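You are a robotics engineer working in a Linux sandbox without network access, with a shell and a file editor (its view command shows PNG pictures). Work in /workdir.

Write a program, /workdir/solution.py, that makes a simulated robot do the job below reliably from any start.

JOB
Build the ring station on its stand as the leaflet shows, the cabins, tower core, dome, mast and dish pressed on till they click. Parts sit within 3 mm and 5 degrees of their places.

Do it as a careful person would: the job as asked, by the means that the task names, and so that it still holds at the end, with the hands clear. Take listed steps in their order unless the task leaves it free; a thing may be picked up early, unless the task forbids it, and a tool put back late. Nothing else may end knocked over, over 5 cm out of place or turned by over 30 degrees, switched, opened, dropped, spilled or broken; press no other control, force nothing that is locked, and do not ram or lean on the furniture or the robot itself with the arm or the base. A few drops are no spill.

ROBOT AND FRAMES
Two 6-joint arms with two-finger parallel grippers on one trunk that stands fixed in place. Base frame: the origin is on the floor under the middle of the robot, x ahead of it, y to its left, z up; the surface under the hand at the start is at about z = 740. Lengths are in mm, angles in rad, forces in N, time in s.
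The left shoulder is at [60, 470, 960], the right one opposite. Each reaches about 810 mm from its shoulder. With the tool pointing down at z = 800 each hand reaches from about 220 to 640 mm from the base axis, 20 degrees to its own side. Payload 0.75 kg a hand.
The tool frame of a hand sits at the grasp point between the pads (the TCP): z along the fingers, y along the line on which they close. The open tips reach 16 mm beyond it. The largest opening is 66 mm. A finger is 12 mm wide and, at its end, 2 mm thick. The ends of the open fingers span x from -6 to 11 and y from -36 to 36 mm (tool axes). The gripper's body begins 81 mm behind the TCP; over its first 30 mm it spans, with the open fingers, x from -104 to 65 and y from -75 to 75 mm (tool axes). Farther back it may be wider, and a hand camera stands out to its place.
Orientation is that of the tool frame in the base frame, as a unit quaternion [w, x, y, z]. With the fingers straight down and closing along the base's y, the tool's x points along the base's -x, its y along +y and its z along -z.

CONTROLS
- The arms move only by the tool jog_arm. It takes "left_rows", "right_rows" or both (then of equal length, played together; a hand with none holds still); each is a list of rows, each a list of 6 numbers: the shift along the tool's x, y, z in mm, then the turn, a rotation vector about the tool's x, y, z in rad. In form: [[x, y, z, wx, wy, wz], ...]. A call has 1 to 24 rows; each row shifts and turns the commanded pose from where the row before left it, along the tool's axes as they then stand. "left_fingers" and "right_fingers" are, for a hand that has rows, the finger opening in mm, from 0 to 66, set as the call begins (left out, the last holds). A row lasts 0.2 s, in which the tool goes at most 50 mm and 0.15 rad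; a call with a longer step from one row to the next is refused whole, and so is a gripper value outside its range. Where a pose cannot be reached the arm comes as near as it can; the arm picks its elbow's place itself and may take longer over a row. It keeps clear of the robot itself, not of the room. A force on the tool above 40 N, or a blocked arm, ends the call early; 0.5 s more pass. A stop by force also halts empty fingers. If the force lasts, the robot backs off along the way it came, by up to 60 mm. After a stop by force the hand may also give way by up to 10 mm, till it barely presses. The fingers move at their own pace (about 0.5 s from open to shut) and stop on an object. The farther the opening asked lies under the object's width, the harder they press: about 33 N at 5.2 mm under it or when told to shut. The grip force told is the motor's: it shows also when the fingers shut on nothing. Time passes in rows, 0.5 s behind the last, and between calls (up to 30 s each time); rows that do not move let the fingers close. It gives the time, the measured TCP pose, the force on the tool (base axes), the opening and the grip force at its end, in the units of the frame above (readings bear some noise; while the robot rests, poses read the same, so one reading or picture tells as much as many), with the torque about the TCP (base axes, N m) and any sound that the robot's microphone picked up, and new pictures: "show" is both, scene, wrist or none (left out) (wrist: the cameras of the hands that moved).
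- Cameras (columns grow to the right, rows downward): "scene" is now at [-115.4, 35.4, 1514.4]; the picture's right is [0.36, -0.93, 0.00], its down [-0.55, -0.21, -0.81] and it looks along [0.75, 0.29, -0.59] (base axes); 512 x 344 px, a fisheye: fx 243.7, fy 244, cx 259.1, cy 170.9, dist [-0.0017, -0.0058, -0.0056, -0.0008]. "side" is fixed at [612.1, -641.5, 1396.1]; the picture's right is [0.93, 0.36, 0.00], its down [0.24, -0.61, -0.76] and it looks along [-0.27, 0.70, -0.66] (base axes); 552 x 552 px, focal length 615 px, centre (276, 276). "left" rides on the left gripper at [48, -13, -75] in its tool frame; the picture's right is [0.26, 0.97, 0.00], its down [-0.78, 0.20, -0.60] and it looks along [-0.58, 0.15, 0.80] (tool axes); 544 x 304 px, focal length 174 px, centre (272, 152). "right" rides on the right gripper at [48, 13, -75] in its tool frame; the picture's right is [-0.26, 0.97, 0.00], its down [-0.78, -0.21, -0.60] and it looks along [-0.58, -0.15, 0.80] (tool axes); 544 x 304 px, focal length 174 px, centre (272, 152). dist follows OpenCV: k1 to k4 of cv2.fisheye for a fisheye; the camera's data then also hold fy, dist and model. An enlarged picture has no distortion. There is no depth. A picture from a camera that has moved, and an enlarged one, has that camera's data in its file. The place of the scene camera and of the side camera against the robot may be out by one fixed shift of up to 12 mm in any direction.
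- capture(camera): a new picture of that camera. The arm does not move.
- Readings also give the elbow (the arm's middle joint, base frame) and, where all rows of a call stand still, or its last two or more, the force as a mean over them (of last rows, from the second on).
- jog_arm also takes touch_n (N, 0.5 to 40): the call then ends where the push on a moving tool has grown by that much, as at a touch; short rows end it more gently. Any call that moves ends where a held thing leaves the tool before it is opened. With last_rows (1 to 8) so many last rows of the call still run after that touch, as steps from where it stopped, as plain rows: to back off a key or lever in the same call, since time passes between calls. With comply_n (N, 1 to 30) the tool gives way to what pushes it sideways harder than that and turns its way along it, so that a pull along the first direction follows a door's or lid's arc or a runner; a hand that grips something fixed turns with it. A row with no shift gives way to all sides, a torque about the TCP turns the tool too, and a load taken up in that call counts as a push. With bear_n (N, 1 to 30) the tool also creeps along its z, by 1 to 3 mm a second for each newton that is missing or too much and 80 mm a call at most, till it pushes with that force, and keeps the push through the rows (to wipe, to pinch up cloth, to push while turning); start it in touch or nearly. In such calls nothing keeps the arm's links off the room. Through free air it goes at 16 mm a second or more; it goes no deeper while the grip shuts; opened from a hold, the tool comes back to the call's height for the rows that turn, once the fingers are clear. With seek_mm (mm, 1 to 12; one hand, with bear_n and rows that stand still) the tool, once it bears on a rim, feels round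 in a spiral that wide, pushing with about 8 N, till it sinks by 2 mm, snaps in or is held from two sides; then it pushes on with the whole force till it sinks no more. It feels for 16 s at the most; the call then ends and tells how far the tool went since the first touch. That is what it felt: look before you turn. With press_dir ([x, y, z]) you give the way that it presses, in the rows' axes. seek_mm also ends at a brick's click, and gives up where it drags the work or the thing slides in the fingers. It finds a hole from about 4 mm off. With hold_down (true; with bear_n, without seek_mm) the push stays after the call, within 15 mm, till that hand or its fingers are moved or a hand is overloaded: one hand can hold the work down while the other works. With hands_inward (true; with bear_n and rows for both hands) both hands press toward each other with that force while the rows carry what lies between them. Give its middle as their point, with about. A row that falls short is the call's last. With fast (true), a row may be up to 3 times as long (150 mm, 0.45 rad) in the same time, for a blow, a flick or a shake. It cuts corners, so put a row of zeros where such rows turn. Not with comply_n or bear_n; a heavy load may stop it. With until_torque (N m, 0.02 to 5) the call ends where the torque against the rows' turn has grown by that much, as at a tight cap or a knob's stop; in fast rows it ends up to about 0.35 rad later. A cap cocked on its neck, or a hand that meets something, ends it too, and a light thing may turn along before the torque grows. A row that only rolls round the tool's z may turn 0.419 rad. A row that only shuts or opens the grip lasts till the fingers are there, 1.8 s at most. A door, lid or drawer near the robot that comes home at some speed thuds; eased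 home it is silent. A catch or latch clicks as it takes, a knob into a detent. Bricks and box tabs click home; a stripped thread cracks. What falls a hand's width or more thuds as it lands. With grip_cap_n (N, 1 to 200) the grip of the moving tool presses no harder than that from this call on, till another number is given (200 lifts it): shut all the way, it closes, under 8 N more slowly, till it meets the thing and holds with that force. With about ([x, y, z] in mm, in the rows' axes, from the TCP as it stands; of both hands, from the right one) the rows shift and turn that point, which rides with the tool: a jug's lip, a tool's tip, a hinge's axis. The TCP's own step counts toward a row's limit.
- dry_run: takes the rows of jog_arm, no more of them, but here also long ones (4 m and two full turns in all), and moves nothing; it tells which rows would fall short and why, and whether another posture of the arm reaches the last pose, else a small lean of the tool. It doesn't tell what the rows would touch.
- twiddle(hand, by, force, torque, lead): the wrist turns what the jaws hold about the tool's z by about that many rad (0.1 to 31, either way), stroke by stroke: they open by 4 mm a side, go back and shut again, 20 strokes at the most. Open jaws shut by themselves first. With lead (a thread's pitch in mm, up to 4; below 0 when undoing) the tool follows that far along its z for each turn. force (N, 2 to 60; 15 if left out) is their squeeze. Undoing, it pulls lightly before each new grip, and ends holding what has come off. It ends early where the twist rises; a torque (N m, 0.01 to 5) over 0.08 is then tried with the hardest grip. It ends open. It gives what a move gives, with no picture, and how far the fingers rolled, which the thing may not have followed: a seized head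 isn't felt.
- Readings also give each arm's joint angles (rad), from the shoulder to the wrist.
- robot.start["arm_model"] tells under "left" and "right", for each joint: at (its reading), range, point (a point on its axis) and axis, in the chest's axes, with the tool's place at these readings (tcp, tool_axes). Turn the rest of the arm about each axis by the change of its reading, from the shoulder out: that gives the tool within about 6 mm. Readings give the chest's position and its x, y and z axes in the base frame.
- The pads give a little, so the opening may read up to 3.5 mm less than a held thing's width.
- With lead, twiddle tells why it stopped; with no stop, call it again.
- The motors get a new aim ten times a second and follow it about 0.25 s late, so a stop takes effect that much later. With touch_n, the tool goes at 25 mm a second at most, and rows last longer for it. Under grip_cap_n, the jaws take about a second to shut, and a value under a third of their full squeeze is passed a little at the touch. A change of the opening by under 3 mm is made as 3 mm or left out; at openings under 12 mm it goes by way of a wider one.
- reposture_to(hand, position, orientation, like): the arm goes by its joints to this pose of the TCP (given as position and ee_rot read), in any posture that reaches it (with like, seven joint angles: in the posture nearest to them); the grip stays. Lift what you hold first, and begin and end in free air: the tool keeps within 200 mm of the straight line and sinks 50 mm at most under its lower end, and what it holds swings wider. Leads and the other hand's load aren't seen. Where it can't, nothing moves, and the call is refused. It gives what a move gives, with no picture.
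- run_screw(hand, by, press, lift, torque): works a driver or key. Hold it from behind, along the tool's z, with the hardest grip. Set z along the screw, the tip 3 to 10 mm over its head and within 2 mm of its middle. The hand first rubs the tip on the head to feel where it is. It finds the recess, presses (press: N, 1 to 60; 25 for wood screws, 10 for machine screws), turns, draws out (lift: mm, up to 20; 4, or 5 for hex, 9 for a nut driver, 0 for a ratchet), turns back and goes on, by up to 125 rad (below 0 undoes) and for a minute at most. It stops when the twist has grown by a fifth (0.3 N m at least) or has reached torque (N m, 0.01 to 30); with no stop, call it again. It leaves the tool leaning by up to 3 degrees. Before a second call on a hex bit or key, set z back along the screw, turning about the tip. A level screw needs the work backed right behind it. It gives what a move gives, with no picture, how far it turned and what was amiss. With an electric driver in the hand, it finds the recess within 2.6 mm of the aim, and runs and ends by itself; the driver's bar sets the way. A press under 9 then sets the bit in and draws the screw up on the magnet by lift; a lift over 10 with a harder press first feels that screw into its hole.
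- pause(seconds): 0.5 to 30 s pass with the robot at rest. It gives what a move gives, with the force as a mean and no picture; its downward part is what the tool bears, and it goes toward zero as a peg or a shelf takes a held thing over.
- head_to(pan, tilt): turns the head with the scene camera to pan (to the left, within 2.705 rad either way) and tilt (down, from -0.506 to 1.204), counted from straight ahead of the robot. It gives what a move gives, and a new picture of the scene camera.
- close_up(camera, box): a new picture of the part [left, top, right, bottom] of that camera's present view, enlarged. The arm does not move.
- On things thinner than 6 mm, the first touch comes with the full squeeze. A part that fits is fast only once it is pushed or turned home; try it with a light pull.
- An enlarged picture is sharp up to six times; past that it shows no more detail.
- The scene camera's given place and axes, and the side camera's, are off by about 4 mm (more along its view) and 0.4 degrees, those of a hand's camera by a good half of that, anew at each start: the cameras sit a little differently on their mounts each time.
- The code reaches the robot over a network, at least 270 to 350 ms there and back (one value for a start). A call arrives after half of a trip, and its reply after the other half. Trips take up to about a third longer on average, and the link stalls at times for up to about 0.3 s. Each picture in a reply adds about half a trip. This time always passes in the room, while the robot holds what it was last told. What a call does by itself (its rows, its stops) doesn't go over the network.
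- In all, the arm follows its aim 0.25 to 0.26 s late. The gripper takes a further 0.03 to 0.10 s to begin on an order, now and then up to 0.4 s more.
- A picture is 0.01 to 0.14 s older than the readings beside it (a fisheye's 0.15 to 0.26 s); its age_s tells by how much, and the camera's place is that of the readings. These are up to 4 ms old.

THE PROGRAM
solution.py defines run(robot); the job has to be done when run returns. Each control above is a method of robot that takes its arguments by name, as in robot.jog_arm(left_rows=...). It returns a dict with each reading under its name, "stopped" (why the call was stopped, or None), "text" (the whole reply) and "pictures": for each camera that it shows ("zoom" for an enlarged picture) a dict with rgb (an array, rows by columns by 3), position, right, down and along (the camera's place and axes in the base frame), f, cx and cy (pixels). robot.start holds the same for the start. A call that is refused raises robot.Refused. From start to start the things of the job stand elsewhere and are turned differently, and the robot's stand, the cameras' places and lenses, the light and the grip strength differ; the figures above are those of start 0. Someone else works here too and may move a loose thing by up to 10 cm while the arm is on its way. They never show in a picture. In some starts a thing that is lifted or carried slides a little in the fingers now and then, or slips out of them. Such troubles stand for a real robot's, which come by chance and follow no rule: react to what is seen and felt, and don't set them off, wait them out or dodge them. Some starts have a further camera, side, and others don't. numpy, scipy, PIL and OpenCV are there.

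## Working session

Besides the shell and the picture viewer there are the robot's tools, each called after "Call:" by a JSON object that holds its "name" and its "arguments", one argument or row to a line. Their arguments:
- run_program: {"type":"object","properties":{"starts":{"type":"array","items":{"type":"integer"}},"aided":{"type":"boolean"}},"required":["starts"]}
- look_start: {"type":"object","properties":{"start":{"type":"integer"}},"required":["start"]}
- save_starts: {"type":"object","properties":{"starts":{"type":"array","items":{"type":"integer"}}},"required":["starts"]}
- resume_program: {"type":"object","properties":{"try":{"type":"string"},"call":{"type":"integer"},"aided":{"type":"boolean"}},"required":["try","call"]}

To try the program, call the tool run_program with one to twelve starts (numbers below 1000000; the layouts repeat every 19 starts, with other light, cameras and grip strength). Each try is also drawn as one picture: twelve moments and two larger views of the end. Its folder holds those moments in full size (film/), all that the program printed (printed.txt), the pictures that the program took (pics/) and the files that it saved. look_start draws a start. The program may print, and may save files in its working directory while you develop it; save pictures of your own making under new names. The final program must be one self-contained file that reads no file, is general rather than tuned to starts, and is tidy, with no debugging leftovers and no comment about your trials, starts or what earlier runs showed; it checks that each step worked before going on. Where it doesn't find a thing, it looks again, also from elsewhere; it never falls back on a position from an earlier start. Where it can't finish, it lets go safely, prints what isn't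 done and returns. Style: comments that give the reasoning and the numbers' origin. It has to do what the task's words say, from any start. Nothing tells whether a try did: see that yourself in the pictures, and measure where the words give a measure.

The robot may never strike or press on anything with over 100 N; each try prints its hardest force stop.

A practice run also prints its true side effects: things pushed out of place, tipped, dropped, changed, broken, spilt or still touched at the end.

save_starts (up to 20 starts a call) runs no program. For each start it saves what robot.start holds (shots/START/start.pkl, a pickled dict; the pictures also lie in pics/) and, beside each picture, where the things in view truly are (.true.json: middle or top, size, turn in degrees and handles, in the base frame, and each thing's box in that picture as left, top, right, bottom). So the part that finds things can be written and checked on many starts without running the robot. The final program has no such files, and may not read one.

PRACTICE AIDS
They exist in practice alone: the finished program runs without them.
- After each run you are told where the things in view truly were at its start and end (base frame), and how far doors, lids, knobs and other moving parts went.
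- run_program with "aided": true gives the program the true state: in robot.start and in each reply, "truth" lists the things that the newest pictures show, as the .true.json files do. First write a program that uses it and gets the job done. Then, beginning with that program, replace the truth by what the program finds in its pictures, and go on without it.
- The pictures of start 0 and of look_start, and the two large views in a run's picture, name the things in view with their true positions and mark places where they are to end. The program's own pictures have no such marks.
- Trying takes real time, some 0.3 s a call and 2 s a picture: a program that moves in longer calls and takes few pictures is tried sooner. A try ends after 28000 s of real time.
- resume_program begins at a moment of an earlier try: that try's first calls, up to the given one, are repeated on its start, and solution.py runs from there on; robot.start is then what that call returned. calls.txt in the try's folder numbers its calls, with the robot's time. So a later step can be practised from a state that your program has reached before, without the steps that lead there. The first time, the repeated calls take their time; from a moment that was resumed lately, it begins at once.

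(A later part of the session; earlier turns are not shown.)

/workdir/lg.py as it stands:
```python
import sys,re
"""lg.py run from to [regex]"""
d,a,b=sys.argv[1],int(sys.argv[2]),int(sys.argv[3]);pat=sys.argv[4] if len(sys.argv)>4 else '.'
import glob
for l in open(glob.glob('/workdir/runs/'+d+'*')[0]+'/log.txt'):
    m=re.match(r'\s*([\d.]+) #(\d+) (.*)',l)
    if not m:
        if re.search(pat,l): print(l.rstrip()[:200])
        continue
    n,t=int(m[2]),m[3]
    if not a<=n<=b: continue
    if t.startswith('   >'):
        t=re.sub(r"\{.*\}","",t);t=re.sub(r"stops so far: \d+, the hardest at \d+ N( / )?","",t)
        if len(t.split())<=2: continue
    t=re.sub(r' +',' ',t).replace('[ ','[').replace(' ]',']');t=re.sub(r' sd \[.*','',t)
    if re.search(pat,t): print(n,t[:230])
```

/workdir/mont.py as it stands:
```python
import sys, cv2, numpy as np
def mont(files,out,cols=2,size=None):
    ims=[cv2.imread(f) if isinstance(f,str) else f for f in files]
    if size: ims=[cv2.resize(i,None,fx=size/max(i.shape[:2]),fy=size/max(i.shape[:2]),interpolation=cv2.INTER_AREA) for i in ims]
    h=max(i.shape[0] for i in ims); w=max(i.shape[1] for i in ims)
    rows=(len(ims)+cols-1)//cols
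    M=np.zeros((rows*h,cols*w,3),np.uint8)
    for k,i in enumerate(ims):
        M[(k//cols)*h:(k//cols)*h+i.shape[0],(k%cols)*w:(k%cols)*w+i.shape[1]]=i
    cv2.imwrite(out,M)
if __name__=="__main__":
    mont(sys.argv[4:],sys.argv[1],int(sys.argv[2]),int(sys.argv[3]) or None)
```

```bash
cd /workdir; python3 lg.py 039_start29 256 640 'checkpoint|pick|lined|pushed|placed|TROUBLE|held|station|set down' | cut -c1-150 | head -130 | awk '{print}' | grep -v 'pushed [35]' | head -100; python3 mont.py /tmp/m.png 2 800 runs/039_start29/dbg/0150_station.jpg runs/039_start29/dbg/0171_station.jpg runs/039_start29/dbg/0205_station.jpg runs/039_start29/dbg/0242_station.jpg
```

```text
256 pushed 10 [-0.34 0.25 -6.45 0.3 0.29 0.3] [2.6 -2.6 12.4]
260 station match 0.71 n 283 [-5.04 6.62 0.27 -0.34 -0.14 -2.38]
266 held match 0.92 n 288 [-0.04 -0.17 -0. 0.18 -0.13 0.4]
266 station match 0.70 n 218 [0.37 -0.33 -0.33 -0.29 -0.12 0.09]
270 lined up [-0.36 1.34 -1.8 0.28 0.1 0.12]
275 pushed 6 [0.23 1.76 -19.71 0.39 -0.36 -0.46] [3.4 -3.8 8.]
281 held match 0.92 n 292 [0.05 0.12 -0.15 -0.18 -0.09 -0.35]
281 station match 0.72 n 218 [0.25 -0.24 -0.22 -0.28 -0.14 0.15]
285 lined up [-0.33 -0.18 0.31 -0.07 -0.28 -0.13]
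295 pushed 10 [-0.32 0.27 -6.62 0.46 0.19 0.33] [-4.4 3.8 14.4]
296 TROUBLE the segment would not go on
302 held match 0.90 n 247 [0.03 0.14 -0.2 -0.27 -0.42 -0.28]
303 station match 0.70 n 289 [0.6 -0.32 -0.19 -0.22 -0.12 -0.56]
309 held match 0.90 n 293 [-0.02 -0.14 -0.06 0.55 -0.08 0.35]
309 station match 0.73 n 215 [0.33 -0.52 0.13 -0.33 -0.11 0.17]
313 lined up [-0.28 -0.5 0.61 -0.29 0.43 -0.29]
318 pushed 6 [-0.02 0.21 -19.25 0.32 -0.47 -0.95] [-4.9 5. 9.6]
324 held match 0.91 n 292 [-0.03 0.07 -0.07 0.04 -0.15 -0.09]
324 station match 0.73 n 216 [-0.09 -0.6 0.26 -0.43 -0.16 0.08]
328 lined up [-0.04 -0.22 0.28 -0.34 0.03 0.11]
337 pushed 10 [-0.19 1.05 -5.79 0.5 -0.01 -0.21] [4.1 -3.9 12.3]
341 station match 0.66 n 278 [-1.92 1.64 -0.16 -0.26 -0.07 0.27]
347 held match 0.91 n 294 [0.05 0.04 -0.2 0.02 -0.37 -0.1]
347 station match 0.74 n 218 [0.27 -0.68 0.18 -0.45 -0.17 0.14]
351 lined up [-0.12 0.06 0.61 -0.51 -0.05 -0.1]
356 pushed 6 [-1.43 0.91 -19.36 0.59 -0.06 -0.43] [3. -2.2 10.]
362 held match 0.91 n 292 [-0.01 -0.07 0.24 -0.1 0.63 0.11]
362 station match 0.71 n 217 [0.24 -0.66 0.14 -0.42 -0.23 0.26]
363 lined up [0.01 -0.05 -0.94 -0.01 -0.52 0.25]
372 pushed 10 [-0.07 0.67 -6.93 0.44 0.16 0.18] [0.6 0.3 12.7]
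376 station match 0.69 n 274 [-1.85 2.03 -0.07 -0.24 -0.13 -0.14]
382 held match 0.91 n 292 [0.01 -0.05 -0.04 -0.06 -0.12 0.13]
382 station match 0.75 n 213 [0.28 -0.58 0.04 -0.31 -0.17 0.16]
386 held match 0.91 n 292 [-0. 0.06 0.02 -0.13 0. -0.14]
386 station match 0.72 n 212 [0.2 -0.35 0.28 -0.42 -0.18 0.13]
386 lined up [-0.19 0.13 -0.24 -0.41 -0.35 -0.]
391 pushed 6 [2.35 0.23 -13.05 0.02 -0.19 0.18] [-1.4 -0.6 5.5]
397 pushed 10 [-0.51 0.66 -5.4 0.44 0.05 0.14] [4.3 -3.1 12.8]
403 held match 0.90 n 291 [0.03 -0.1 -0.17 0.18 -0.35 0.2]
403 station match 0.74 n 220 [-1.81 1.37 -0.11 -0.37 -0.15 0.11]
407 held match 0.88 n 292 [-0.05 -0.02 0.04 0.3 0.07 0.12]
407 station match 0.78 n 210 [-1.59 1.04 -0.05 -0.43 -0.22 0.15]
411 lined up [-0.62 0.94 -1.03 0.04 0.63 -0.11]
420 pushed 10 [-0.84 0.21 -4.59 0.41 0.37 0.21] [0.5 -0.9 11.]
424 station match 0.69 n 287 [-5.14 5.32 0.18 -0.3 -0.01 0.87]
430 held match 0.91 n 294 [-0.01 0.19 0.04 -0.19 -0.06 -0.46]
430 station match 0.74 n 217 [0.27 -0.54 -0.11 -0.33 -0.22 0.09]
434 lined up [-0.08 -0.33 -0.28 -0.01 0.11 0.07]
439 pushed 6 [0.26 0.22 -19.36 0.36 -0.4 -0.38] [1.4 -0.5 10.]
445 held match 0.91 n 294 [0.04 -0.03 -0.13 0.15 -0.05 0.07]
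445 station match 0.73 n 216 [0.56 -0.73 0.11 -0.27 -0.27 0.13]
449 lined up [-0.14 -0.54 0.81 -0.26 0.02 -0.27]
454 pushed 6 [1.82 1.65 -17.72 0.22 -0.39 -0.34] [-0.4 -0.7 7.]
455 TROUBLE the segment would not go on
461 held match 0.90 n 246 [-0.03 0.05 0.11 -0.06 0.23 -0.14]
462 station match 0.70 n 277 [0.78 -0.24 -0.04 -0.21 -0.14 -0.51]
468 held match 0.93 n 294 [-0.02 -0.01 0.02 -0.04 -0.12 0.06]
468 station match 0.77 n 220 [0.17 -0.57 -0.03 -0.34 -0.15 0.08]
472 lined up [-0.34 0.38 -0.24 0.16 0.43 -0.12]
481 pushed 10 [-0.36 0.53 -3.94 0.26 0.04 0.15] [2.8 -3.3 9.3]
486 station match 0.64 n 179 [-0.02 -0.43 0.08 -0.48 -0.3 0.11]
486 placed segment match 0.97 n 352 [-0.21 -0.29 1.56 0.11 -1.88 -0.17]
495 station match 0.76 n 378 [-0.26 -0.35 -0.48 0.19 -0.11 -0.01]
495 station match 0.78 n 339 [-0.85 0.45 -0.3 0.03 0.1 -0.03]
495 placed segment match 0.95 n 785 [0.04 0.05 0.06 0.31 -0.48 0.02]
495 placed segment match 0.93 n 602 [-0.05 -0.17 0.26 -0.21 -0.73 0.06]
495 == checkpoint segment 2 cpu 30
501 pick left segment cost 2.5 lean 35 width 17 skew [0. 0. 0.] [385.3 214.76 750.11] 
512 held match 0.88 n 339 [-1.26 0.29 0.01 0.01 -0.3 -0.86]
515 held match 0.89 n 339 [-0.02 -0.32 1.31 1.21 -2.12 -0.67]
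516 station match 0.77 n 262 [0.24 0.14 -0.01 0.1 -0.22 0.02]
521 held match 0.91 n 413 [-0.06 0.05 0.13 0.01 0.23 -0.15]
521 station match 0.74 n 169 [0.15 -0.1 0.31 0.29 -0.28 0.22]
525 lined up [0.37 0.18 -0.09 0.51 -0.21 0.1]
538 station match 0.70 n 201 [0.06 -0.03 0.19 0.18 -0.44 0.04]
538 placed segment match 0.94 n 437 [-0.02 0.27 1.38 -0.62 -1.67 0.15]
538 == checkpoint segment 3 cpu 34
543 pick left segment cost 6.3 lean 7 width 17 skew [0. 0. 0.] [501.19 226.73 747.09] relay
554 held match 0.82 n 377 [-0.12 -0.15 -0.32 -1.37 0.09 -0.87]
557 held match 0.83 n 378 [-0.11 0.21 0.27 -1.01 -0.12 -0.15]
564 set down segment [1.02 -0.63 -1.58 -0.05 -0.16 0.11]
566 == checkpoint segment 3 cpu 38
572 pick right segment cost 1.1 lean 21 width 17 skew [0. 0. 0.] [358.16 -18.12 742.66] 
584 held match 0.90 n 334 [0.11 0.41 -0.59 -0. -0.36 0.01]
587 held match 0.91 n 335 [-0. -0.06 0.05 0.17 0.26 0.16]
588 station match 0.81 n 232 [-1.71 0.7 -0.52 0.03 0.07 0.03]
594 held match 0.91 n 402 [0.02 0.09 -0.12 -0.22 -0.13 -0.22]
594 station match 0.77 n 230 [-0.2 0.08 -0.07 0.06 0.05 0.12]
598 lined up [-0.9 -0.22 -0.72 0.23 0.15 0.18]
611 station match 0.75 n 296 [-0.19 -0.07 -0.48 -0.1 0.03 -0.12]
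611 placed segment match 0.92 n 428 [0.02 0.17 1.17 -0.19 -1.23 0.17]
621 station match 0.79 n 368 [1.09 -1.5 -0.56 0.04 -0.03 -0.21]
621 station match 0.79 n 326 [0.56 -0.88 -0.2 -0.17 0.08 -0.19]
621 placed segment match 0.91 n 645 [-0.17 0.3 0.37 -0.08 -0.61 0.1]
621 placed segment match 0.92 n 544 [-0.03 0.17 0.24 0.09 -0.33 0.18]
621 placed segment match 0.94 n 786 [0.06 -0.04 0.09 0.18 -0.66 0.02]
621 placed segment match 0.94 n 618 [-0.05 -0.18 0.31 -0.1 -0.95 0.04]
621 == checkpoint cabin 4 cpu 42
627 pick left cabin cost 0.9 lean 21 width 19.7 skew [0. 0. 0.] [357.77 137.01 750.62] 
636 held match 0.77 n 500 [-0.78 0.51 -0.06 -1.19 -0.16 -0.45]
```

View /tmp/m.png

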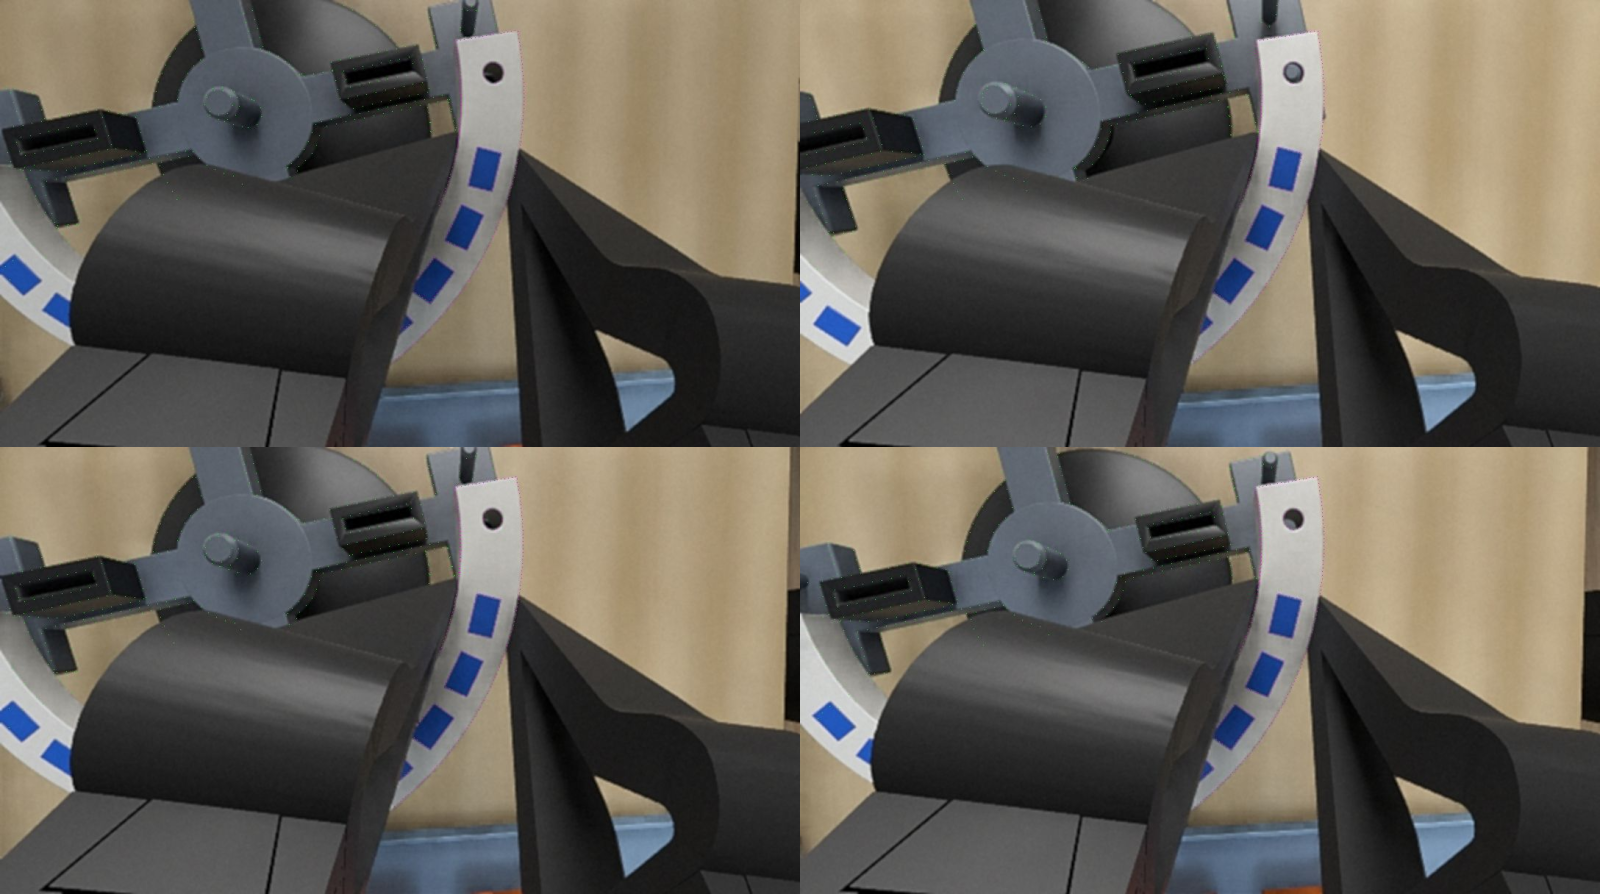

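```bash
cd /workdir; wc -l src/*.py dev/*.py; cat solution.py; cat src/h_build.py
```

```text
   200 src/a_geo.py
   128 src/b_models.py
   297 src/c_vis.py
   277 src/d_arm.py
   436 src/e_scene.py
   424 src/f_plan.py
   214 src/g_job.py
   602 src/h_build.py
    45 dev/base0.py
    74 dev/base1.py
    11 dev/build.py
    29 dev/calib_fit.py
    27 dev/calib_obs.py
    28 dev/col.py
    38 dev/collect.py
    78 dev/devrun.py
    39 dev/dims.py
    22 dev/dims2.py
    34 dev/dv.py
     5 dev/ed.py
    40 dev/fake.py
    47 dev/fit0.py
   263 dev/geo.py
    33 dev/kin.py
    12 dev/kp.py
     8 dev/lag.py
     9 dev/lag2.py
    91 dev/models.py
    16 dev/plot.py
    16 dev/presses.py
    19 dev/rec.py
    18 dev/t_dbg.py
    15 dev/t_dbg2.py
    25 dev/t_fail.py
    19 dev/t_fit.py
    15 dev/t_hp.py
    15 dev/t_mos.py
    26 dev/t_none.py
    22 dev/t_none2.py
     9 dev/t_pan.py
    16 dev/t_panel.py
    10 dev/t_panel2.py
    10 dev/t_panel3.py
    34 dev/t_plan.py
     9 dev/t_press.py
    11 dev/t_press2.py
     8 dev/t_press3.py
    12 dev/t_press4.py
     9 dev/t_st.py
    17 dev/t_st2.py
    13 dev/t_sur.py
    17 dev/t_tray.py
  3892 total
import sys; sys.path[:0]=['/workdir/src','/workdir/dev']
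import devrun
def run(robot): devrun.run(robot,most=8)
from g_job import *

# ---------------------------------------------------------------------------------------------
# Taking parts and fitting them
# ---------------------------------------------------------------------------------------------

# Forces (N) tried in turn on a part that has to click. The arm stops itself at a reading of 40 N.
CLICK_FORCES = (8, 12, 16, 20, 24, 28)
# Where a part that won't go on is tried next (mm along and across the camera's line of sight). The chamfers
# catch it from about 1.5 mm off.
RETRIES = [(0, 0), (0, 0), (1.4, 0), (-1.4, 0), (0, 1.4), (0, -1.4), (2.8, 0), (-2.8, 0)]
PADS = shift(*TIP - 4 * UP)     # where the fingers bear on a part, and about which it swings
DEGREES = np.array([1, 1, 1, 57.3, 57.3, 57.3])     #DEBUG


class Held:
    """A part in a hand. P is its pose in the tool's frame, and usual where it is expected to stay."""

    def __init__(self, thing, grasp, source, P):
        self.thing, self.kind, self.grasp, self.width, self.source = thing, thing.kind, grasp, grasp.width, source
        self.P = self.usual = P
        self.deliveries = 0
        self.balked = False       # whether it has met something where there should have been room

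    def barely(self):
        """Whether it has slid so far that the fingertips hold it by less than 4 mm."""
        points = carry(self.P, self.kind.skin)
        points = points[np.abs(points[:, 0] - TIP[0]) < 6]
        return not (points[np.abs(points[:, 1]) > self.width / 2 - 1.5, 2] < TIP[2] - 4).any()


class Handler(Workplace):
    """The single operations: taking a part, setting it down, fitting it, pressing it home."""

    def __init__(self, robot):
        super().__init__(robot)
        self.planner = Planner(self.scene, self.arms)
        self.lost_at = None       # where the hand was when it last missed a part

    def look_at(self, arm, thing):
        view = arm.look(np.r_[thing.points(), ball(thing.centre, thing.kind.radius * .6 + 12)])
        return view.variant(cover=self.scene.beside(thing))

    def inspect(self, arm, thing):
        """Finds a part and its surroundings exactly with the hand's camera."""
        kind, scene = thing.kind, self.scene
        if thing.place is not None:
            self.find_station(arm)
            return
        scene.refresh(arm.look(ball(thing.centre, 85)))
        view, fixed = self.look_at(arm, thing), scene.holder_of(kind, thing.T) is not None

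        def refine(T):
            """Lying flat is the rule; a tilt, as on a tray's rim, has to be borne out clearly better."""
            flat = scene.resting(kind, T)
            cov = doubt(flat, (4, 4, .8), (1, 1, 2 if fixed else 8))
            fit = Fit(kind.shape, [view], locate(kind.shape, view, flat, cov, 10, rad([0] if fixed else [-10, 0, 10])).T, cov)
            if not fixed:
                cov = doubt(flat, (4, 4, 3), (7, 7, 8))
                tilted = Fit(kind.shape, [view], fit.T, cov, Fit(kind.shape, [view], fit.T, cov).T, 1)
                fit = tilted if tilted.match > fit.match + .06 else fit
            return fit

        def worth(fit):
            """A fit that floats over the floor, or is sunk in it, has the part lying in a way that it doesn't."""
            points = carry(fit.T, kind.skin)
            grounded = thing.fallen or abs((points[:, 2] - scene.floor(points)).min()) < 7
            return fit.match * fit.count / (fit.count + 20) * (norm(carry(fit.T, kind.middle) - thing.centre) < 30) * (1 if grounded else .4)
        if thing.fallen:
            fit = Fit(kind.shape, [view], thing.T, doubt_from(thing.T, shift(*thing.centre), .5, 1))
        else:
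            fit = refine(thing.T)
            if kind.name in ('deck', 'dome', 'dish'):       # from above these look much the same either way up
                fit = max(fit, refine(thing.T @ shift(*kind.middle) @ OVER @ shift(*-kind.middle)), key=worth)
            if worth(fit) < .62 and not fixed:       # the survey may have mistaken how it lies
                small = view.shrunk(1.4 * norm(thing.centre - view.camera[:3, 3]) / view.f)
                guesses = sorted(scene.candidates(small, kind, small.project(thing.centre), kind.free_rests), key=lambda t: -t.merit)
                fit = max([fit] + [refine(t.T) for t in guesses[:3]], key=worth)
        say('inspect', kind.name, 'match %.2f n %d' % (fit.match, fit.count), carry(fit.T, kind.middle) - thing.centre, 'tilt %.1f' % np.degrees(angle(fit.T[:3, 2], UP)), show=(view, [(kind.shape, fit.T)] + [(t.kind.shape, t.T) for t in scene.trays + scene.loose if t is not thing]))    #DEBUG
        if worth(fit) < .45 or scene.at_ring(thing) and not thing.fallen:
            scene.forget(thing)
            scene.phantoms.append(thing)
            self.search_around(thing.centre)
            raise Trouble(f'the {kind.name} is not where it was')
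        thing.T, thing.merit = fit.T, max(thing.merit, worth(fit))

    def look_pose(self, arm, plan):
        """Backed off from a grasp, so that the part shows above the fingers in the picture."""
        space, T = Space(self.scene), plan.tool
        if plan.grasp.width < 5:        # from there a plate would show edge on, which tells little
            T = min((T @ about_x(a) for a in (-.45, .45)), key=lambda U: arm.strain(U @ shift(0, 0, -75)))
        for lift, back in ((0, 75), (20, 75), (40, 50), (70, 50), (70, 20), (110, 50), (110, 0)):
            L = arm.within_reach(shift(0, 0, lift) @ T @ shift(0, 0, -back))
            q = arm.joints_for(L)
            if space.gap(L, 0, 66, False) > 15 and self.lowest(arm, L) > TABLE + 45 and arm.plate_gap(L, q) > 10 and q[4] > LOW[4]:
                break
        return L

    def approach(self, plan):
        """Looks at the part and plans again with what shows. Gives None if another move may now be better."""
        arm, thing = plan.arm, plan.thing
        for _ in range(3):
            planned = plan.tool
            self.travel(arm, self.look_pose(arm, plan), 66)
            self.inspect(arm, thing)
            again = self.planner.move(thing, arm)
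            if again is None or again.cost > plan.cost + 6 and thing.looks < 2:
                thing.looks += 1
                return None
            plan = again
            if not differ(planned, plan.tool, 25, 30):
                break
        return plan

    def pick(self, plan):
        arm, thing, kind, grasp, T = plan.arm, plan.thing, plan.thing.kind, plan.grasp, plan.tool
        say('pick', arm.name, kind.name, 'cost %.1f' % plan.cost, 'lean %.0f' % np.degrees(angle(T[:3, 2], -UP)), 'width', grasp.width, 'skew', np.degrees(turn_of(grasp.skew)), carry(T, TIP), 'relay' if plan.place is None else '')    #DEBUG
        way_out = self.scene.way_out(thing)
        back = -T[:3, 2] if way_out.any() else UP
        arm.line(arm.within_reach(shift(*24 * back) @ T), 20, opening=grasp.opening)
        arm.settle(shift(*18 * back) @ T, TIP, (1.2, 1.2, 3, .02, .02, .02), 2)
        # A last look, since the part may have been moved while the hand came down.
        view = self.look_at(arm, thing)
        fit = Fit(kind.shape, [view], thing.T, doubt(thing.T, (1.5, 1.5, .7), .1 if grasp.width < 5 else 1.5))
        say('second', 'match %.2f n %d' % (fit.match, fit.count), fit.T[:3, 3] - thing.T[:3, 3], show=(view, [(kind.shape, fit.T)]))    #DEBUG
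        if fit.count > 40 and fit.match < .35:
            raise Trouble(f'the {kind.name} has moved')
        pads = carry(T, TIP)
        moved = shift(*carry(fit.T @ inv(thing.T), pads) - pads) if fit.count > 40 and fit.match > .6 else pose()
        T = moved @ T
        thing.failed.append((arm, grasp))       # until it proves otherwise
        arm.settle(shift(*16 * back) @ T, TIP, (.8, .8, 3, .02, .02, .02), 2)
        arm.line(shift(*2 * back) @ T, 6)
        if arm.miss(T, TIP)[2] > -8:
            arm.settle(T, TIP, (.8, .8, .7, .025, .025, .025), 3)
        say('at grasp', arm.miss(T, TIP) * DEGREES, arm.force)    #DEBUG
        if arm.miss(T, TIP)[2] < -3:
            raise Trouble(f'something keeps the hand from the {kind.name}')
        # The closing fingers centre the part and square it up; only the error within their plane remains.
        off = inv(arm.tool() @ PADS) @ T @ PADS
        P = PADS @ shift(off[0, 3], 0, off[2, 3]) @ about_y(turn_of(off)[1]) @ inv(grasp.G @ PADS)
        arm.grip(0)
        say('gripped', arm.opening)    #DEBUG
        if not max(1, grasp.width - 4) < arm.opening < grasp.width + 2.5:
            self.let_go(arm, grasp.opening)
            raise Trouble(f'the {kind.name} was not caught')
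        thing.relays += thing.place is not None
        self.scene.forget(thing)
        arm.held, taken = Held(thing, grasp, moved @ plan.source, P), arm.tool()
        for step in [10 * UP, 10 * UP + way_out] * bool(way_out.any()) + [35 * UP + way_out]:
            arm.line(arm.within_reach(shift(*step) @ taken), 6)
        self.still_held(arm)
        if self.tray_lifted(arm):
            arm.line(taken, 4)
            self.scene.loose.append(thing)
            self.let_go(arm, grasp.opening)
            raise Trouble(f'the tray came up with the {kind.name}')
        self.see_held(arm)      # its edges are clearer over the tray than over the dark stand
        thing.failed.pop()

    def tray_lifted(self, arm):
        """A part that binds on its peg or in its holder takes the light tray with it."""
        for tray in self.scene.trays:
            if tray.kind.name == 'tower_tray' and (np.abs(inv(tray.T) @ arm.held.source)[:2, 3] < tray.kind.half[:2]).all():
                view = arm.look(tray.points()).variant(cover=self.scene.solids() + [(arm.held.kind.shape, arm.tool() @ arm.held.P)])
                lying = Fit(tray.kind.shape, [view], tray.T, doubt(tray.T, (4, 4, .7), (.2, .2, 2)))
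                say('tray', 'match %.2f n %d' % (lying.match, lying.count), apart(tray.T, lying.T) * DEGREES, show=(view, [(tray.kind.shape, lying.T)]))    #DEBUG
                if lying.count > 120 and lying.match < .45:
                    cov = doubt(tray.T, (6, 6, 12), (6, 6, 3))
                    raised = max((Fit(tray.kind.shape, [view], shift(0, 0, z) @ tray.T, cov) for z in (5, 15, 25)), key=lambda f: f.score)
                    say('tray raised', 'match %.2f n %d' % (raised.match, raised.count), apart(tray.T, raised.T) * DEGREES)    #DEBUG
                    return raised.match > lying.match + .1 and carry(raised.T, tray.kind.skin)[:, 2].max() > TABLE + 18
        return False

    def let_go(self, arm, opening):
        arm.held = None
        arm.grip(opening)
        arm.rise(45, 12)

    def still_held(self, arm):
        if arm.opening < max(1, arm.held.width - 4):
            name, arm.held, self.lost_at = arm.held.kind.name, None, arm.tool()[:3, 3]
            raise Trouble(f'the {name} slipped out')

    def see_held(self, arm, view=None):
        """Measures how the part sits in the fingers. The pads leave it little freedom but to slide and swing between them."""
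        self.still_held(arm)
        held = arm.held
        inside = (view or arm.look(carry(arm.tool() @ held.P, held.kind.skin), 1.5)).variant(arm.eye)
        play = .1 if held.width < 5 else 1        # a plate lies quite flat on them

        def fit_near(P, mm, degrees):
            return Fit(held.kind.shape, [inside], P, doubt_from(P, PADS, (mm, .5 * play, mm), (1.2 * play, degrees, 1.5 * play)))
        # Unless it clearly has moved, it still sits as it did.
        fit, slid = fit_near(held.usual, 1, .7), fit_near(held.usual, 3, 4)
        if slid.match > fit.match + .06:
            fit = slid
        if fit.match < .6:
            for a in rad(np.arange(-45, 46, 3 if play < 1 else 9)):
                swung = PADS @ about_y(a) @ inv(PADS) @ held.usual
                other = fit_near(swung if play < 1 else sweep(held.kind.shape, swung, inside, inside.f / 12)[1], 2, 4)
                if other.match > max(.65, fit.match + .1) and other.count > fit.count / 2:
                    fit = other
        if fit.match > .6 and differ(held.usual, fit.T, 2, 2):
            held.usual = fit.T
            fit = fit_near(held.usual, 1, 1.5)
        say('held', 'match %.2f n %d' % (fit.match, fit.count), np.kron(np.eye(2), held.P[:3, :3]) @ apart(held.P, fit.T) * DEGREES, show=(inside, [(held.kind.shape, fit.T)]) if fit.match < .7 or play < 1 else None)    #DEBUG
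        if fit.match > .5:
            held.P = fit.T

    def see_station(self, view, T, mm, degrees, without=None, insist=False):
        """The station's pose as this picture has it, or None. It takes up what calibration has left of the arm's errors."""
        cover = [(arm.held.kind.shape, view.tool @ arm.held.P) for arm in self.arms if arm.held]
        cover += [(without.kind.shape, T @ without.place)] if without else []
        shape = self.scene.station_without(without) if without else self.scene.station
        cov = doubt(T, (mm, mm, .7), (.15, .15, degrees)) + doubt_from(T, view.tool, .6, .25)
        fit = Fit(shape, [view.variant(cover=cover)], T, cov)
        say('station', 'match %.2f n %d' % (fit.match, fit.count), apart(T, fit.T) * DEGREES, show=(view.variant(cover=cover), [(shape, fit.T)] + cover))    #DEBUG
        if insist and fit.match < .4 and fit.count > 100:
            raise Trouble('the stand has moved')
        return fit.T if fit.match > .5 and fit.count > 60 else None

    def hover(self, arm, T):
        """Goes to a pose near T that is above the whole station, and backed off so that the fingers hide little of it."""
        for back in (35, 0):
            H = T @ shift(0, 0, -back)
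            H = arm.within_reach(shift(0, 0, max(0, self.skyline() - 7 - self.lowest(arm, H))) @ H)
            q = arm.joints_for(H)
            if q[4] > LOW[4] and arm.plate_gap(H, q) > 10:
< truncated lines 287-368 >
...        miss = arm.miss(shift(0, 0, kind.entry + height) @ seat(), held.P[:3, 3])
            say('miss', miss * DEGREES)    #DEBUG
            if norm(miss[:2]) < 1.5 and norm(miss[3:5]) < .03:
                break
        arm.settle(shift(0, 0, kind.entry + 2.5) @ seat(), held.P[:3, 3], within, 4)
        say('lined up', arm.miss(shift(0, 0, kind.entry + 2.5) @ seat(), held.P[:3, 3]) * DEGREES)    #DEBUG
        return seat()

    def lower(self, arm, seat, heights, forces):
        """Steps down through these heights over the seat. Where the part sticks it is pushed; False if it stays stuck."""
        kind, foot = arm.held.kind, arm.held.P[:3, 3]
        within = np.array([.3, .3, .6, .008, .008, .05 if kind.symmetry == ROUND else .35 / kind.radius])

        def height():
            return -arm.miss(seat, foot)[2]
        for goal in heights:
            if height() > goal + .5:
                arm.step(shift(0, 0, goal) @ seat, foot, within, free=False)
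                say('lowered', goal, arm.miss(seat, foot) * DEGREES, arm.force)    #DEBUG
        for force in forces:
            if height() < heights[-1] + 1.3:
                break
            arm.bear(shift(0, 0, height()) @ seat, foot, -force * UP)
            say('pushed', force, arm.miss(seat, foot) * DEGREES, arm.force)    #DEBUG
        return height() < heights[-1] + 1.3

    def press(self, arm, T, point, forces):
        """Bears down with that point of the tool, at about T, ever harder until a click is heard."""
        clicks = arm.clicks
        # The ring overhangs the stand's foot by 20 mm; a push that slants inward there keeps it from tipping.
        out = (carry(T, point) - self.scene.stand.T[:3, 3]) * (1, 1, 0)
        way = -UP - .18 * unit(out) * (norm(out) > 60)
        for force in forces:
            height = -arm.miss(T, point)[2]
            if arm.clicks > clicks or height < -4:
                break
            arm.bear(shift(0, 0, height) @ T, point, force * way)
            say('pressed', force, arm.miss(T, point) * DEGREES, arm.force)    #DEBUG
        arm.bear(shift(0, 0, -arm.miss(T, point)[2]) @ T, point, 0 * way)
        say('relaxed', arm.miss(T, point) * DEGREES, arm.force)    #DEBUG

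    def thread(self, arm, seat):
        """Lowers the lined-up part onto its pegs. Gives the seat as they define it, or None if the part sticks."""
        kind, foot = arm.held.kind, arm.held.P[:3, 3]
        if not self.lower(arm, seat, kind.entry + np.array([1, -1.5, -4.5]), (3, 6)):
            return None
        seat, end = shift(*-arm.miss(seat, foot)[:2], 0) @ seat, 3 if kind.clicks else .5
        self.lower(arm, seat, np.r_[np.arange(kind.entry - 8, end + 1.5, -4), end], (5, 10))
        return seat if arm.miss(seat, foot)[2] > -4.3 else None

    def fit_in(self, arm, plan):
        """Lines the held part up with its place, lowers it onto its pegs and presses it home."""
        scene, held, kind, thing = self.scene, arm.held, arm.held.kind, arm.held.thing
        place, clicks = inv(scene.stand.T) @ plan.target, arm.clicks
        for k, (along, across) in enumerate(RETRIES):
            if k % 2 == 0:
                if k:
                    self.hover(arm, arm.tool())
                stand = self.find_station(arm)
            ahead = unit(arm.tool()[:3, :3] @ SIGHT * (1, 1, 0))
            aimed = self.line_up(arm, place, stand, along * ahead + across * np.cross(UP, ahead))
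            seat = self.thread(arm, aimed)
            if seat is not None or arm.clicks > clicks:
                break
            arm.rise(kind.entry + 10 + arm.miss(aimed, held.P[:3, 3])[2], 5)
        else:
            thing.failed.append((arm, held.grasp))
            raise Trouble(f'the {kind.name} would not go on')
        scene.put_on(thing, plan.place)
        try:
            if arm.clicks == clicks:
                self.press(arm, seat, held.P[:3, 3], CLICK_FORCES if kind.clicks else (4,))
                thing.home = not kind.clicks and arm.miss(seat, held.P[:3, 3])[2] > -2
        finally:
            self.let_go(arm, held.width + 2 * RELEASE)
            thing.clicked = arm.clicks > clicks
        self.check_fitted(arm, thing)

    def fit_seated(self, views, thing):
        """Fits a part on its pegs, at any height. views are pairs of a picture and the station's pose in it."""
        kind, others = thing.kind, self.scene.station_without(thing)
        views = [v.variant(inv(stand) @ v.camera, [(others, pose())]) for v, stand in views]
        fits = [Fit(kind.shape, views, shift(0, 0, z) @ thing.place, doubt(thing.place, (.8, .8, 2.5), 2)) for z in np.arange(0, kind.entry, 5)]
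        fit = max(fits, key=lambda f: f.score - 3 * abs(f.T[2, 3] - thing.place[2, 3]))       # in doubt, it is seated
        say('placed', kind.name, 'clicked' * thing.clicked, 'match %.2f n %d' % (fit.match, fit.count), apart(thing.place, fit.T) * DEGREES, show=(views[0], [(kind.shape, fit.T)]) if len(views) == 1 else None)    #DEBUG
        return fit

    def check_fitted(self, arm, thing):
        """Looks whether a part is on its pegs, and whether it is all the way down."""
        scene, kind = self.scene, thing.kind
        view = arm.look(np.r_[thing.points(), ball(thing.centre, 45)], 1.2)
        stand = self.see_station(view, scene.stand.T, 2, 1, thing)
        fit = self.fit_seated([(view, scene.stand.T if stand is None else stand)], thing)
        if fit.match < .45 and not thing.clicked:
            scene.forget(thing)
            self.lost_at = thing.centre
            raise Trouble(f'the {kind.name} is not in its place')
        thing.high = max(0, fit.T[2, 3] - thing.place[2, 3])
        thing.home = thing.home or thing.clicked or thing.high < 2 and not kind.clicks

    def press_home(self, thing):
        """Presses on top of a part that is on its pegs but hasn't clicked or gone right down."""
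        thing.pushes += 1
        plan = self.planner.pressing(thing)
        if plan is None:
            raise Trouble(f'the {thing.kind.name} cannot be pressed on')
        arm, place = plan.arm, inv(self.scene.stand.T) @ plan.target
        self.hover(arm, shift(0, 0, thing.high + 12) @ plan.target @ plan.grasp.G)
        arm.grip(plan.grasp.width)
        clicks, T = arm.clicks, self.find_station(arm, thing) @ place @ plan.grasp.G
        self.come_down(arm, shift(0, 0, thing.high + 8) @ T)
        arm.settle(shift(0, 0, thing.high + 3) @ T, TIP, (.4, .4, 1, .02, .02, .03))
        arm.line(shift(0, 0, -1) @ T, 2)
        self.press(arm, T, TIP, CLICK_FORCES if thing.kind.clicks else (5, 10))
        thing.clicked = thing.clicked or arm.clicks > clicks
        thing.home = not thing.kind.clicks and abs(arm.miss(T, TIP)[2]) < 2
        arm.rise(45, 12)
        arm.grip(40)
        self.check_fitted(arm, thing)


class Builder(Handler):
    """Decides what to do next from what is known, and takes stock anew after any trouble."""

    MOST_TROUBLES, MOST_MOVES = 30, 120

    def __init__(self, robot):
        super().__init__(robot)
        self.scanned = False        # whether the hands have looked over the table since a part was last missed
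        self.reviewed = False       # whether they have looked the station over since there was cause to
        self.pops = 0

    def get_clear(self, arm):
        """Eases whatever push the hand is giving, and lifts it from among the parts."""
        if not arm.parked and self.scene.stand and self.lowest(arm, arm.tool()) < self.skyline() - 10:
            arm.command(arm.q - arm.lag(arm.q).mean(0))
            arm.rise(40, 10)

    def take_stock(self):
        """Gets the hands out of the way and surveys the table."""
        for arm in self.arms:
            self.get_clear(arm)
            if arm.held:
                self.still_held(arm)
        self.clear_view()
        self.reviewed = False
        if self.scene.stand is None:
            self.scene.first_survey()
        elif any(arm.held for arm in self.arms):
            self.scene.move_stand(self.scene.stand_seen())
        else:
            self.scene.survey()
            self.scanned = self.scanned and not self.scene.lacks()

    def search(self, everywhere):
        """Scans the trays, and while parts are lacking, the place where one was missed, the station and the table round it."""
        scene = self.scene
        for point in [self.lost_at] * (self.lost_at is not None) + [scene.stand.centre] * everywhere:
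            self.search_around(point)
        spots = [t.centre for t in scene.trays] + [scene.stand.centre + (x, y, 0) for x in (-60, 60) for y in (-60, 60)][::1 if everywhere else 3]
        for k, spot in enumerate([self.lost_at] * (self.lost_at is not None) + spots):
            if scene.lacks() or not scene.built and k < len(scene.trays):
                self.scan(self.arms[int(spot[1] < scene.stand.centre[1])], np.r_[spot[:2], TABLE])
        self.scanned, self.lost_at = True, None

    def seek(self, kind):
        """Looks farther afield for a kind of part that hasn't been found."""
        self.scene.phantoms = self.scene.phantoms[len(self.scene.phantoms) // 2 + 1:]
        self.clear_view()
        self.scene.survey(ALL_TILES, 400)
        self.search(True)
        if not any(t.kind is kind for t in self.scene.loose):
            raise Trouble(f'no {kind.name} is to be seen')

    def review(self):
        """Looks the station over. What is gone has to be found again, and what stands high pressed."""
        scene = self.scene
        views = self.look_around(scene.stand.T[:3, 3] + 90 * UP, carry(scene.stand.T, scene.station.ends.reshape(-1, 3)), 2)
        views = [(view, self.see_station(view, scene.stand.T, 3, 1.5)) for view in views]
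        views = [(view, stand) for view, stand in views if stand is not None]
        if not views:
            raise Trouble('the station is not where it was')
        covered = False      # the tower's highest part vouches for those under it, which it mostly hides
        for thing in scene.built[::-1]:
            in_tower = not thing.place[:2, 3].any()
            if in_tower and covered:
                continue
            fit = self.fit_seated(views, thing)
            high = fit.T[2, 3] - thing.place[2, 3]
            covered = covered or in_tower and fit.match > .55 and high < 2.5
            if fit.count > 80 and fit.match < .3:
                scene.forget(thing)
                self.scanned = False
            elif fit.count > 80 and fit.match > .55 and high > 2.5:
                thing.high, thing.home = high, False
        self.reviewed = True

    def advance(self):
        """Does the next thing that is needed; False when nothing is left."""
        scene, kind = self.scene, self.scene.due()
        uncalibrated, holding = ([a for a in self.arms if test(a)] for test in (lambda a: not a.calibrated, lambda a: a.held))
        unpressed = [t for t in scene.built if not t.home and t.pushes < 2]
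        things = [t for t in scene.loose if t.kind is kind]
        if uncalibrated:
            self.calibrate(uncalibrated[0])
        elif holding:
            self.deliver(self.planner.onward(holding[0], holding[0].held.deliveries < 4 and not holding[0].held.balked))
        elif sum(arm.pops for arm in self.arms) > self.pops:
            # Something has popped off. Whatever is still on its pegs and open from above is pressed again.
            self.review()
            self.pops, clicking = sum(arm.pops for arm in self.arms), [t for t in scene.built if t.kind.clicks]
            for thing in [t for t in clicking if t.kind.name == 'cabin'] + clicking[-1:]:
                thing.home, thing.pushes = False, 1
        elif unpressed:
            self.press_home(unpressed[0])
        elif scene.built and not self.reviewed:
            self.review()
        elif kind is None:
            return False
        elif not self.scanned:
            self.search(False)
        elif not things:
            self.seek(kind)
        else:
            self.checkpoint(kind.name)    #DEBUG
            self.fetch(things)
        return True

    def fetch(self, things):
        """One move toward fitting one of the things. If none is found, the fingers may next brush past their neighbours."""
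        plan = self.planner.plan([t for t in things if t.fallen]) or self.planner.plan(things)      # a fallen one is in the way
        if plan is None or plan.thing.looks > 4:
            self.planner.least = max(self.planner.least - 1.5, -5.5)
            self.scanned = False
            if plan is None:
                thing = min((t for t in things if not t.fallen), key=lambda t: t.merit, default=None)
                if thing:       # it may lie otherwise than it seemed
                    self.scene.forget(thing)
                    self.search_around(thing.centre)
                raise Trouble(f'no hand can take the {things[0].kind.name}')
        plan = self.approach(plan)
        if plan:
            self.pick(plan)
            self.planner.least = -1.
            self.deliver(plan)
            # Parts that merely lie on their pegs are looked over before the next step locks them in.
            self.reviewed = self.scene.due() is things[0].kind or things[0].kind.clicks and self.scene.due() is not None

    def build(self):
        upset, troubles = self.scene.stand is None, 0
        for _ in range(self.MOST_MOVES):
            try:
                if upset:
                    self.take_stock()
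                upset = False
                if not self.advance():
                    break
            except (Trouble, self.robot.Refused) as trouble:
                say('TROUBLE', trouble)    #DEBUG
                upset, troubles = True, troubles + 1
                if troubles == self.MOST_TROUBLES:
                    break

    def finish(self):
        """Sets down what is still held and takes the hands away. If setting down keeps failing, the fingers open where it ended."""
        for attempt, arm in product(range(4), self.arms):
            try:
                if arm.held and attempt < 2:
                    self.deliver(self.planner.onward(arm, False))
                elif arm.held:
                    self.let_go(arm, 66)
                self.get_clear(arm)
                self.park(arm)
            except (Trouble, self.robot.Refused) as trouble:
                say('TROUBLE', trouble)    #DEBUG
                continue

    def undone(self):
        lines = [f'{len(self.scene.open_places(KINDS[name]))} {name} not fitted' for name, _ in STEPS if self.scene.open_places(KINDS[name])]
        return lines + [f'a {t.kind.name} has not gone home' for t in self.scene.built if not t.home]

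    def checkpoint(self, name):    #DEBUG
        pass    #DEBUG


def run(robot):
    builder = Builder(robot)
    try:
        builder.build()
    finally:
        builder.finish()
    print('Not done: ' + '; '.join(builder.undone()) if builder.undone() else 'The station is built.')
```

```bash
cd /workdir; sed -n 205,300p src/h_build.py
```

```text
            held.usual = fit.T
            fit = fit_near(held.usual, 1, 1.5)
        say('held', 'match %.2f n %d' % (fit.match, fit.count), np.kron(np.eye(2), held.P[:3, :3]) @ apart(held.P, fit.T) * DEGREES, show=(inside, [(held.kind.shape, fit.T)]) if fit.match < .7 or play < 1 else None)    #DEBUG
        if fit.match > .5:
            held.P = fit.T

    def see_station(self, view, T, mm, degrees, without=None, insist=False):
        """The station's pose as this picture has it, or None. It takes up what calibration has left of the arm's errors."""
        cover = [(arm.held.kind.shape, view.tool @ arm.held.P) for arm in self.arms if arm.held]
        cover += [(without.kind.shape, T @ without.place)] if without else []
        shape = self.scene.station_without(without) if without else self.scene.station
        cov = doubt(T, (mm, mm, .7), (.15, .15, degrees)) + doubt_from(T, view.tool, .6, .25)
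        fit = Fit(shape, [view.variant(cover=cover)], T, cov)
        say('station', 'match %.2f n %d' % (fit.match, fit.count), apart(T, fit.T) * DEGREES, show=(view.variant(cover=cover), [(shape, fit.T)] + cover))    #DEBUG
        if insist and fit.match < .4 and fit.count > 100:
            raise Trouble('the stand has moved')
        return fit.T if fit.match > .5 and fit.count > 60 else None

    def hover(self, arm, T):
        """Goes to a pose near T that is above the whole station, and backed off so that the fingers hide little of it."""
        for back in (35, 0):
            H = T @ shift(0, 0, -back)
            H = arm.within_reach(shift(0, 0, max(0, self.skyline() - 7 - self.lowest(arm, H))) @ H)
            q = arm.joints_for(H)
            if q[4] > LOW[4] and arm.plate_gap(H, q) > 10:
                break
        self.travel(arm, H)

    def find_station(self, arm, without=None):
        """The station's pose, seen from the hover."""
        stand = self.see_station(arm.look(self.scene.stand.points(), 1.1), self.scene.stand.T, 3, 1.5, without)
        if stand is None:
            raise Trouble('the stand is not where it was')
        self.scene.move_stand(stand)
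        return stand

    def come_down(self, arm, T):
        """From the hover across to straight above T, then down to it."""
        height = arm.tool()[2, 3] - T[2, 3]
        if height > 3 and norm(arm.tool()[:2, 3] - T[:2, 3]) > 6:
            arm.line(arm.within_reach(shift(0, 0, height) @ T), 15)
        arm.line(T, 12)

    def deliver(self, plan):
        """Brings the held part where the plan says, planning anew if it has slid in the fingers."""
        arm, held = plan.arm, plan.arm.held
        held.deliveries += 1
        for _ in range(3):
            if differ(inv(plan.grasp.G), held.P, 4, 6):
                # A part that is barely held is not carried in over the station.
                far = norm((arm.tool() - self.scene.stand.T)[:2, 3]) > 120
                plan = self.planner.onward(arm, plan.place is not None and not (far and held.barely()))
            before = held.P
            if plan.place is None:
                self.travel(arm, shift(0, 0, 35) @ plan.target @ plan.grasp.G)
            else:
                self.hover(arm, shift(0, 0, held.kind.entry + 12) @ plan.target @ inv(held.P))
            self.see_held(arm)
            if not differ(before, held.P, 4, 6):
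                break
        else:
            raise Trouble(f'the {held.kind.name} keeps sliding')
        self.set_down(arm, plan) if plan.place is None else self.fit_in(arm, plan)

    def set_down(self, arm, plan):
        held = arm.held
        P = inv(plan.grasp.G) if differ(inv(plan.grasp.G), held.P, 4, 6) else held.P
        T, foot = plan.target @ inv(P), carry(P, held.kind.middle)
        arm.line(shift(0, 0, 20) @ T, 8)
        for height in (18, 14, 10, 6, 2, -1):       # short steps, so that it presses but lightly on what it meets early
            arm.step(shift(0, 0, height) @ T, foot, (1.5, 1.5, .7, .015, .015, .05), free=False)
            if height < 18 and arm.miss(shift(0, 0, height) @ T, foot)[2] < -3:
                break
        self.still_held(arm)
        say('set down', held.kind.name, arm.miss(T, foot) * DEGREES)    #DEBUG
        if arm.miss(T, foot)[2] < -5 and not held.balked:
            held.balked = True
            self.planner.blocked.append(carry(plan.target, held.kind.middle)[:2])
            raise Trouble(f'something lies where the {held.kind.name} was to go')
        held.thing.T = self.scene.resting(held.kind, shift(*-arm.miss(T, foot)[:2], 0) @ plan.target)
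        held.thing.relays += 1
        held.thing.fallen = False
        self.scene.loose.append(held.thing)
        tips_over = differ(held.thing.T, plan.target, 99, 20)       # then it needs room to fall between the fingers
        self.let_go(arm, 66 if tips_over else held.width + 2 * RELEASE)

    def line_up(self, arm, place, rough, offset):
        """Holds the part just over its pegs, and corrects by sight till it is in line. Gives the tool's pose with it seated."""
        held, kind, stand = arm.held, arm.held.kind, rough
        within = np.array([.3, .3, 1, .008, .008, .05 if kind.symmetry == ROUND else .35 / kind.radius])

        def seat():
            return shift(*offset) @ stand @ place @ inv(held.P)
        self.come_down(arm, shift(0, 0, kind.entry + 8) @ seat())
        for height in (4, 3, 3, 3):
            arm.settle(shift(0, 0, kind.entry + height) @ seat(), held.P[:3, 3], within, 3)
```

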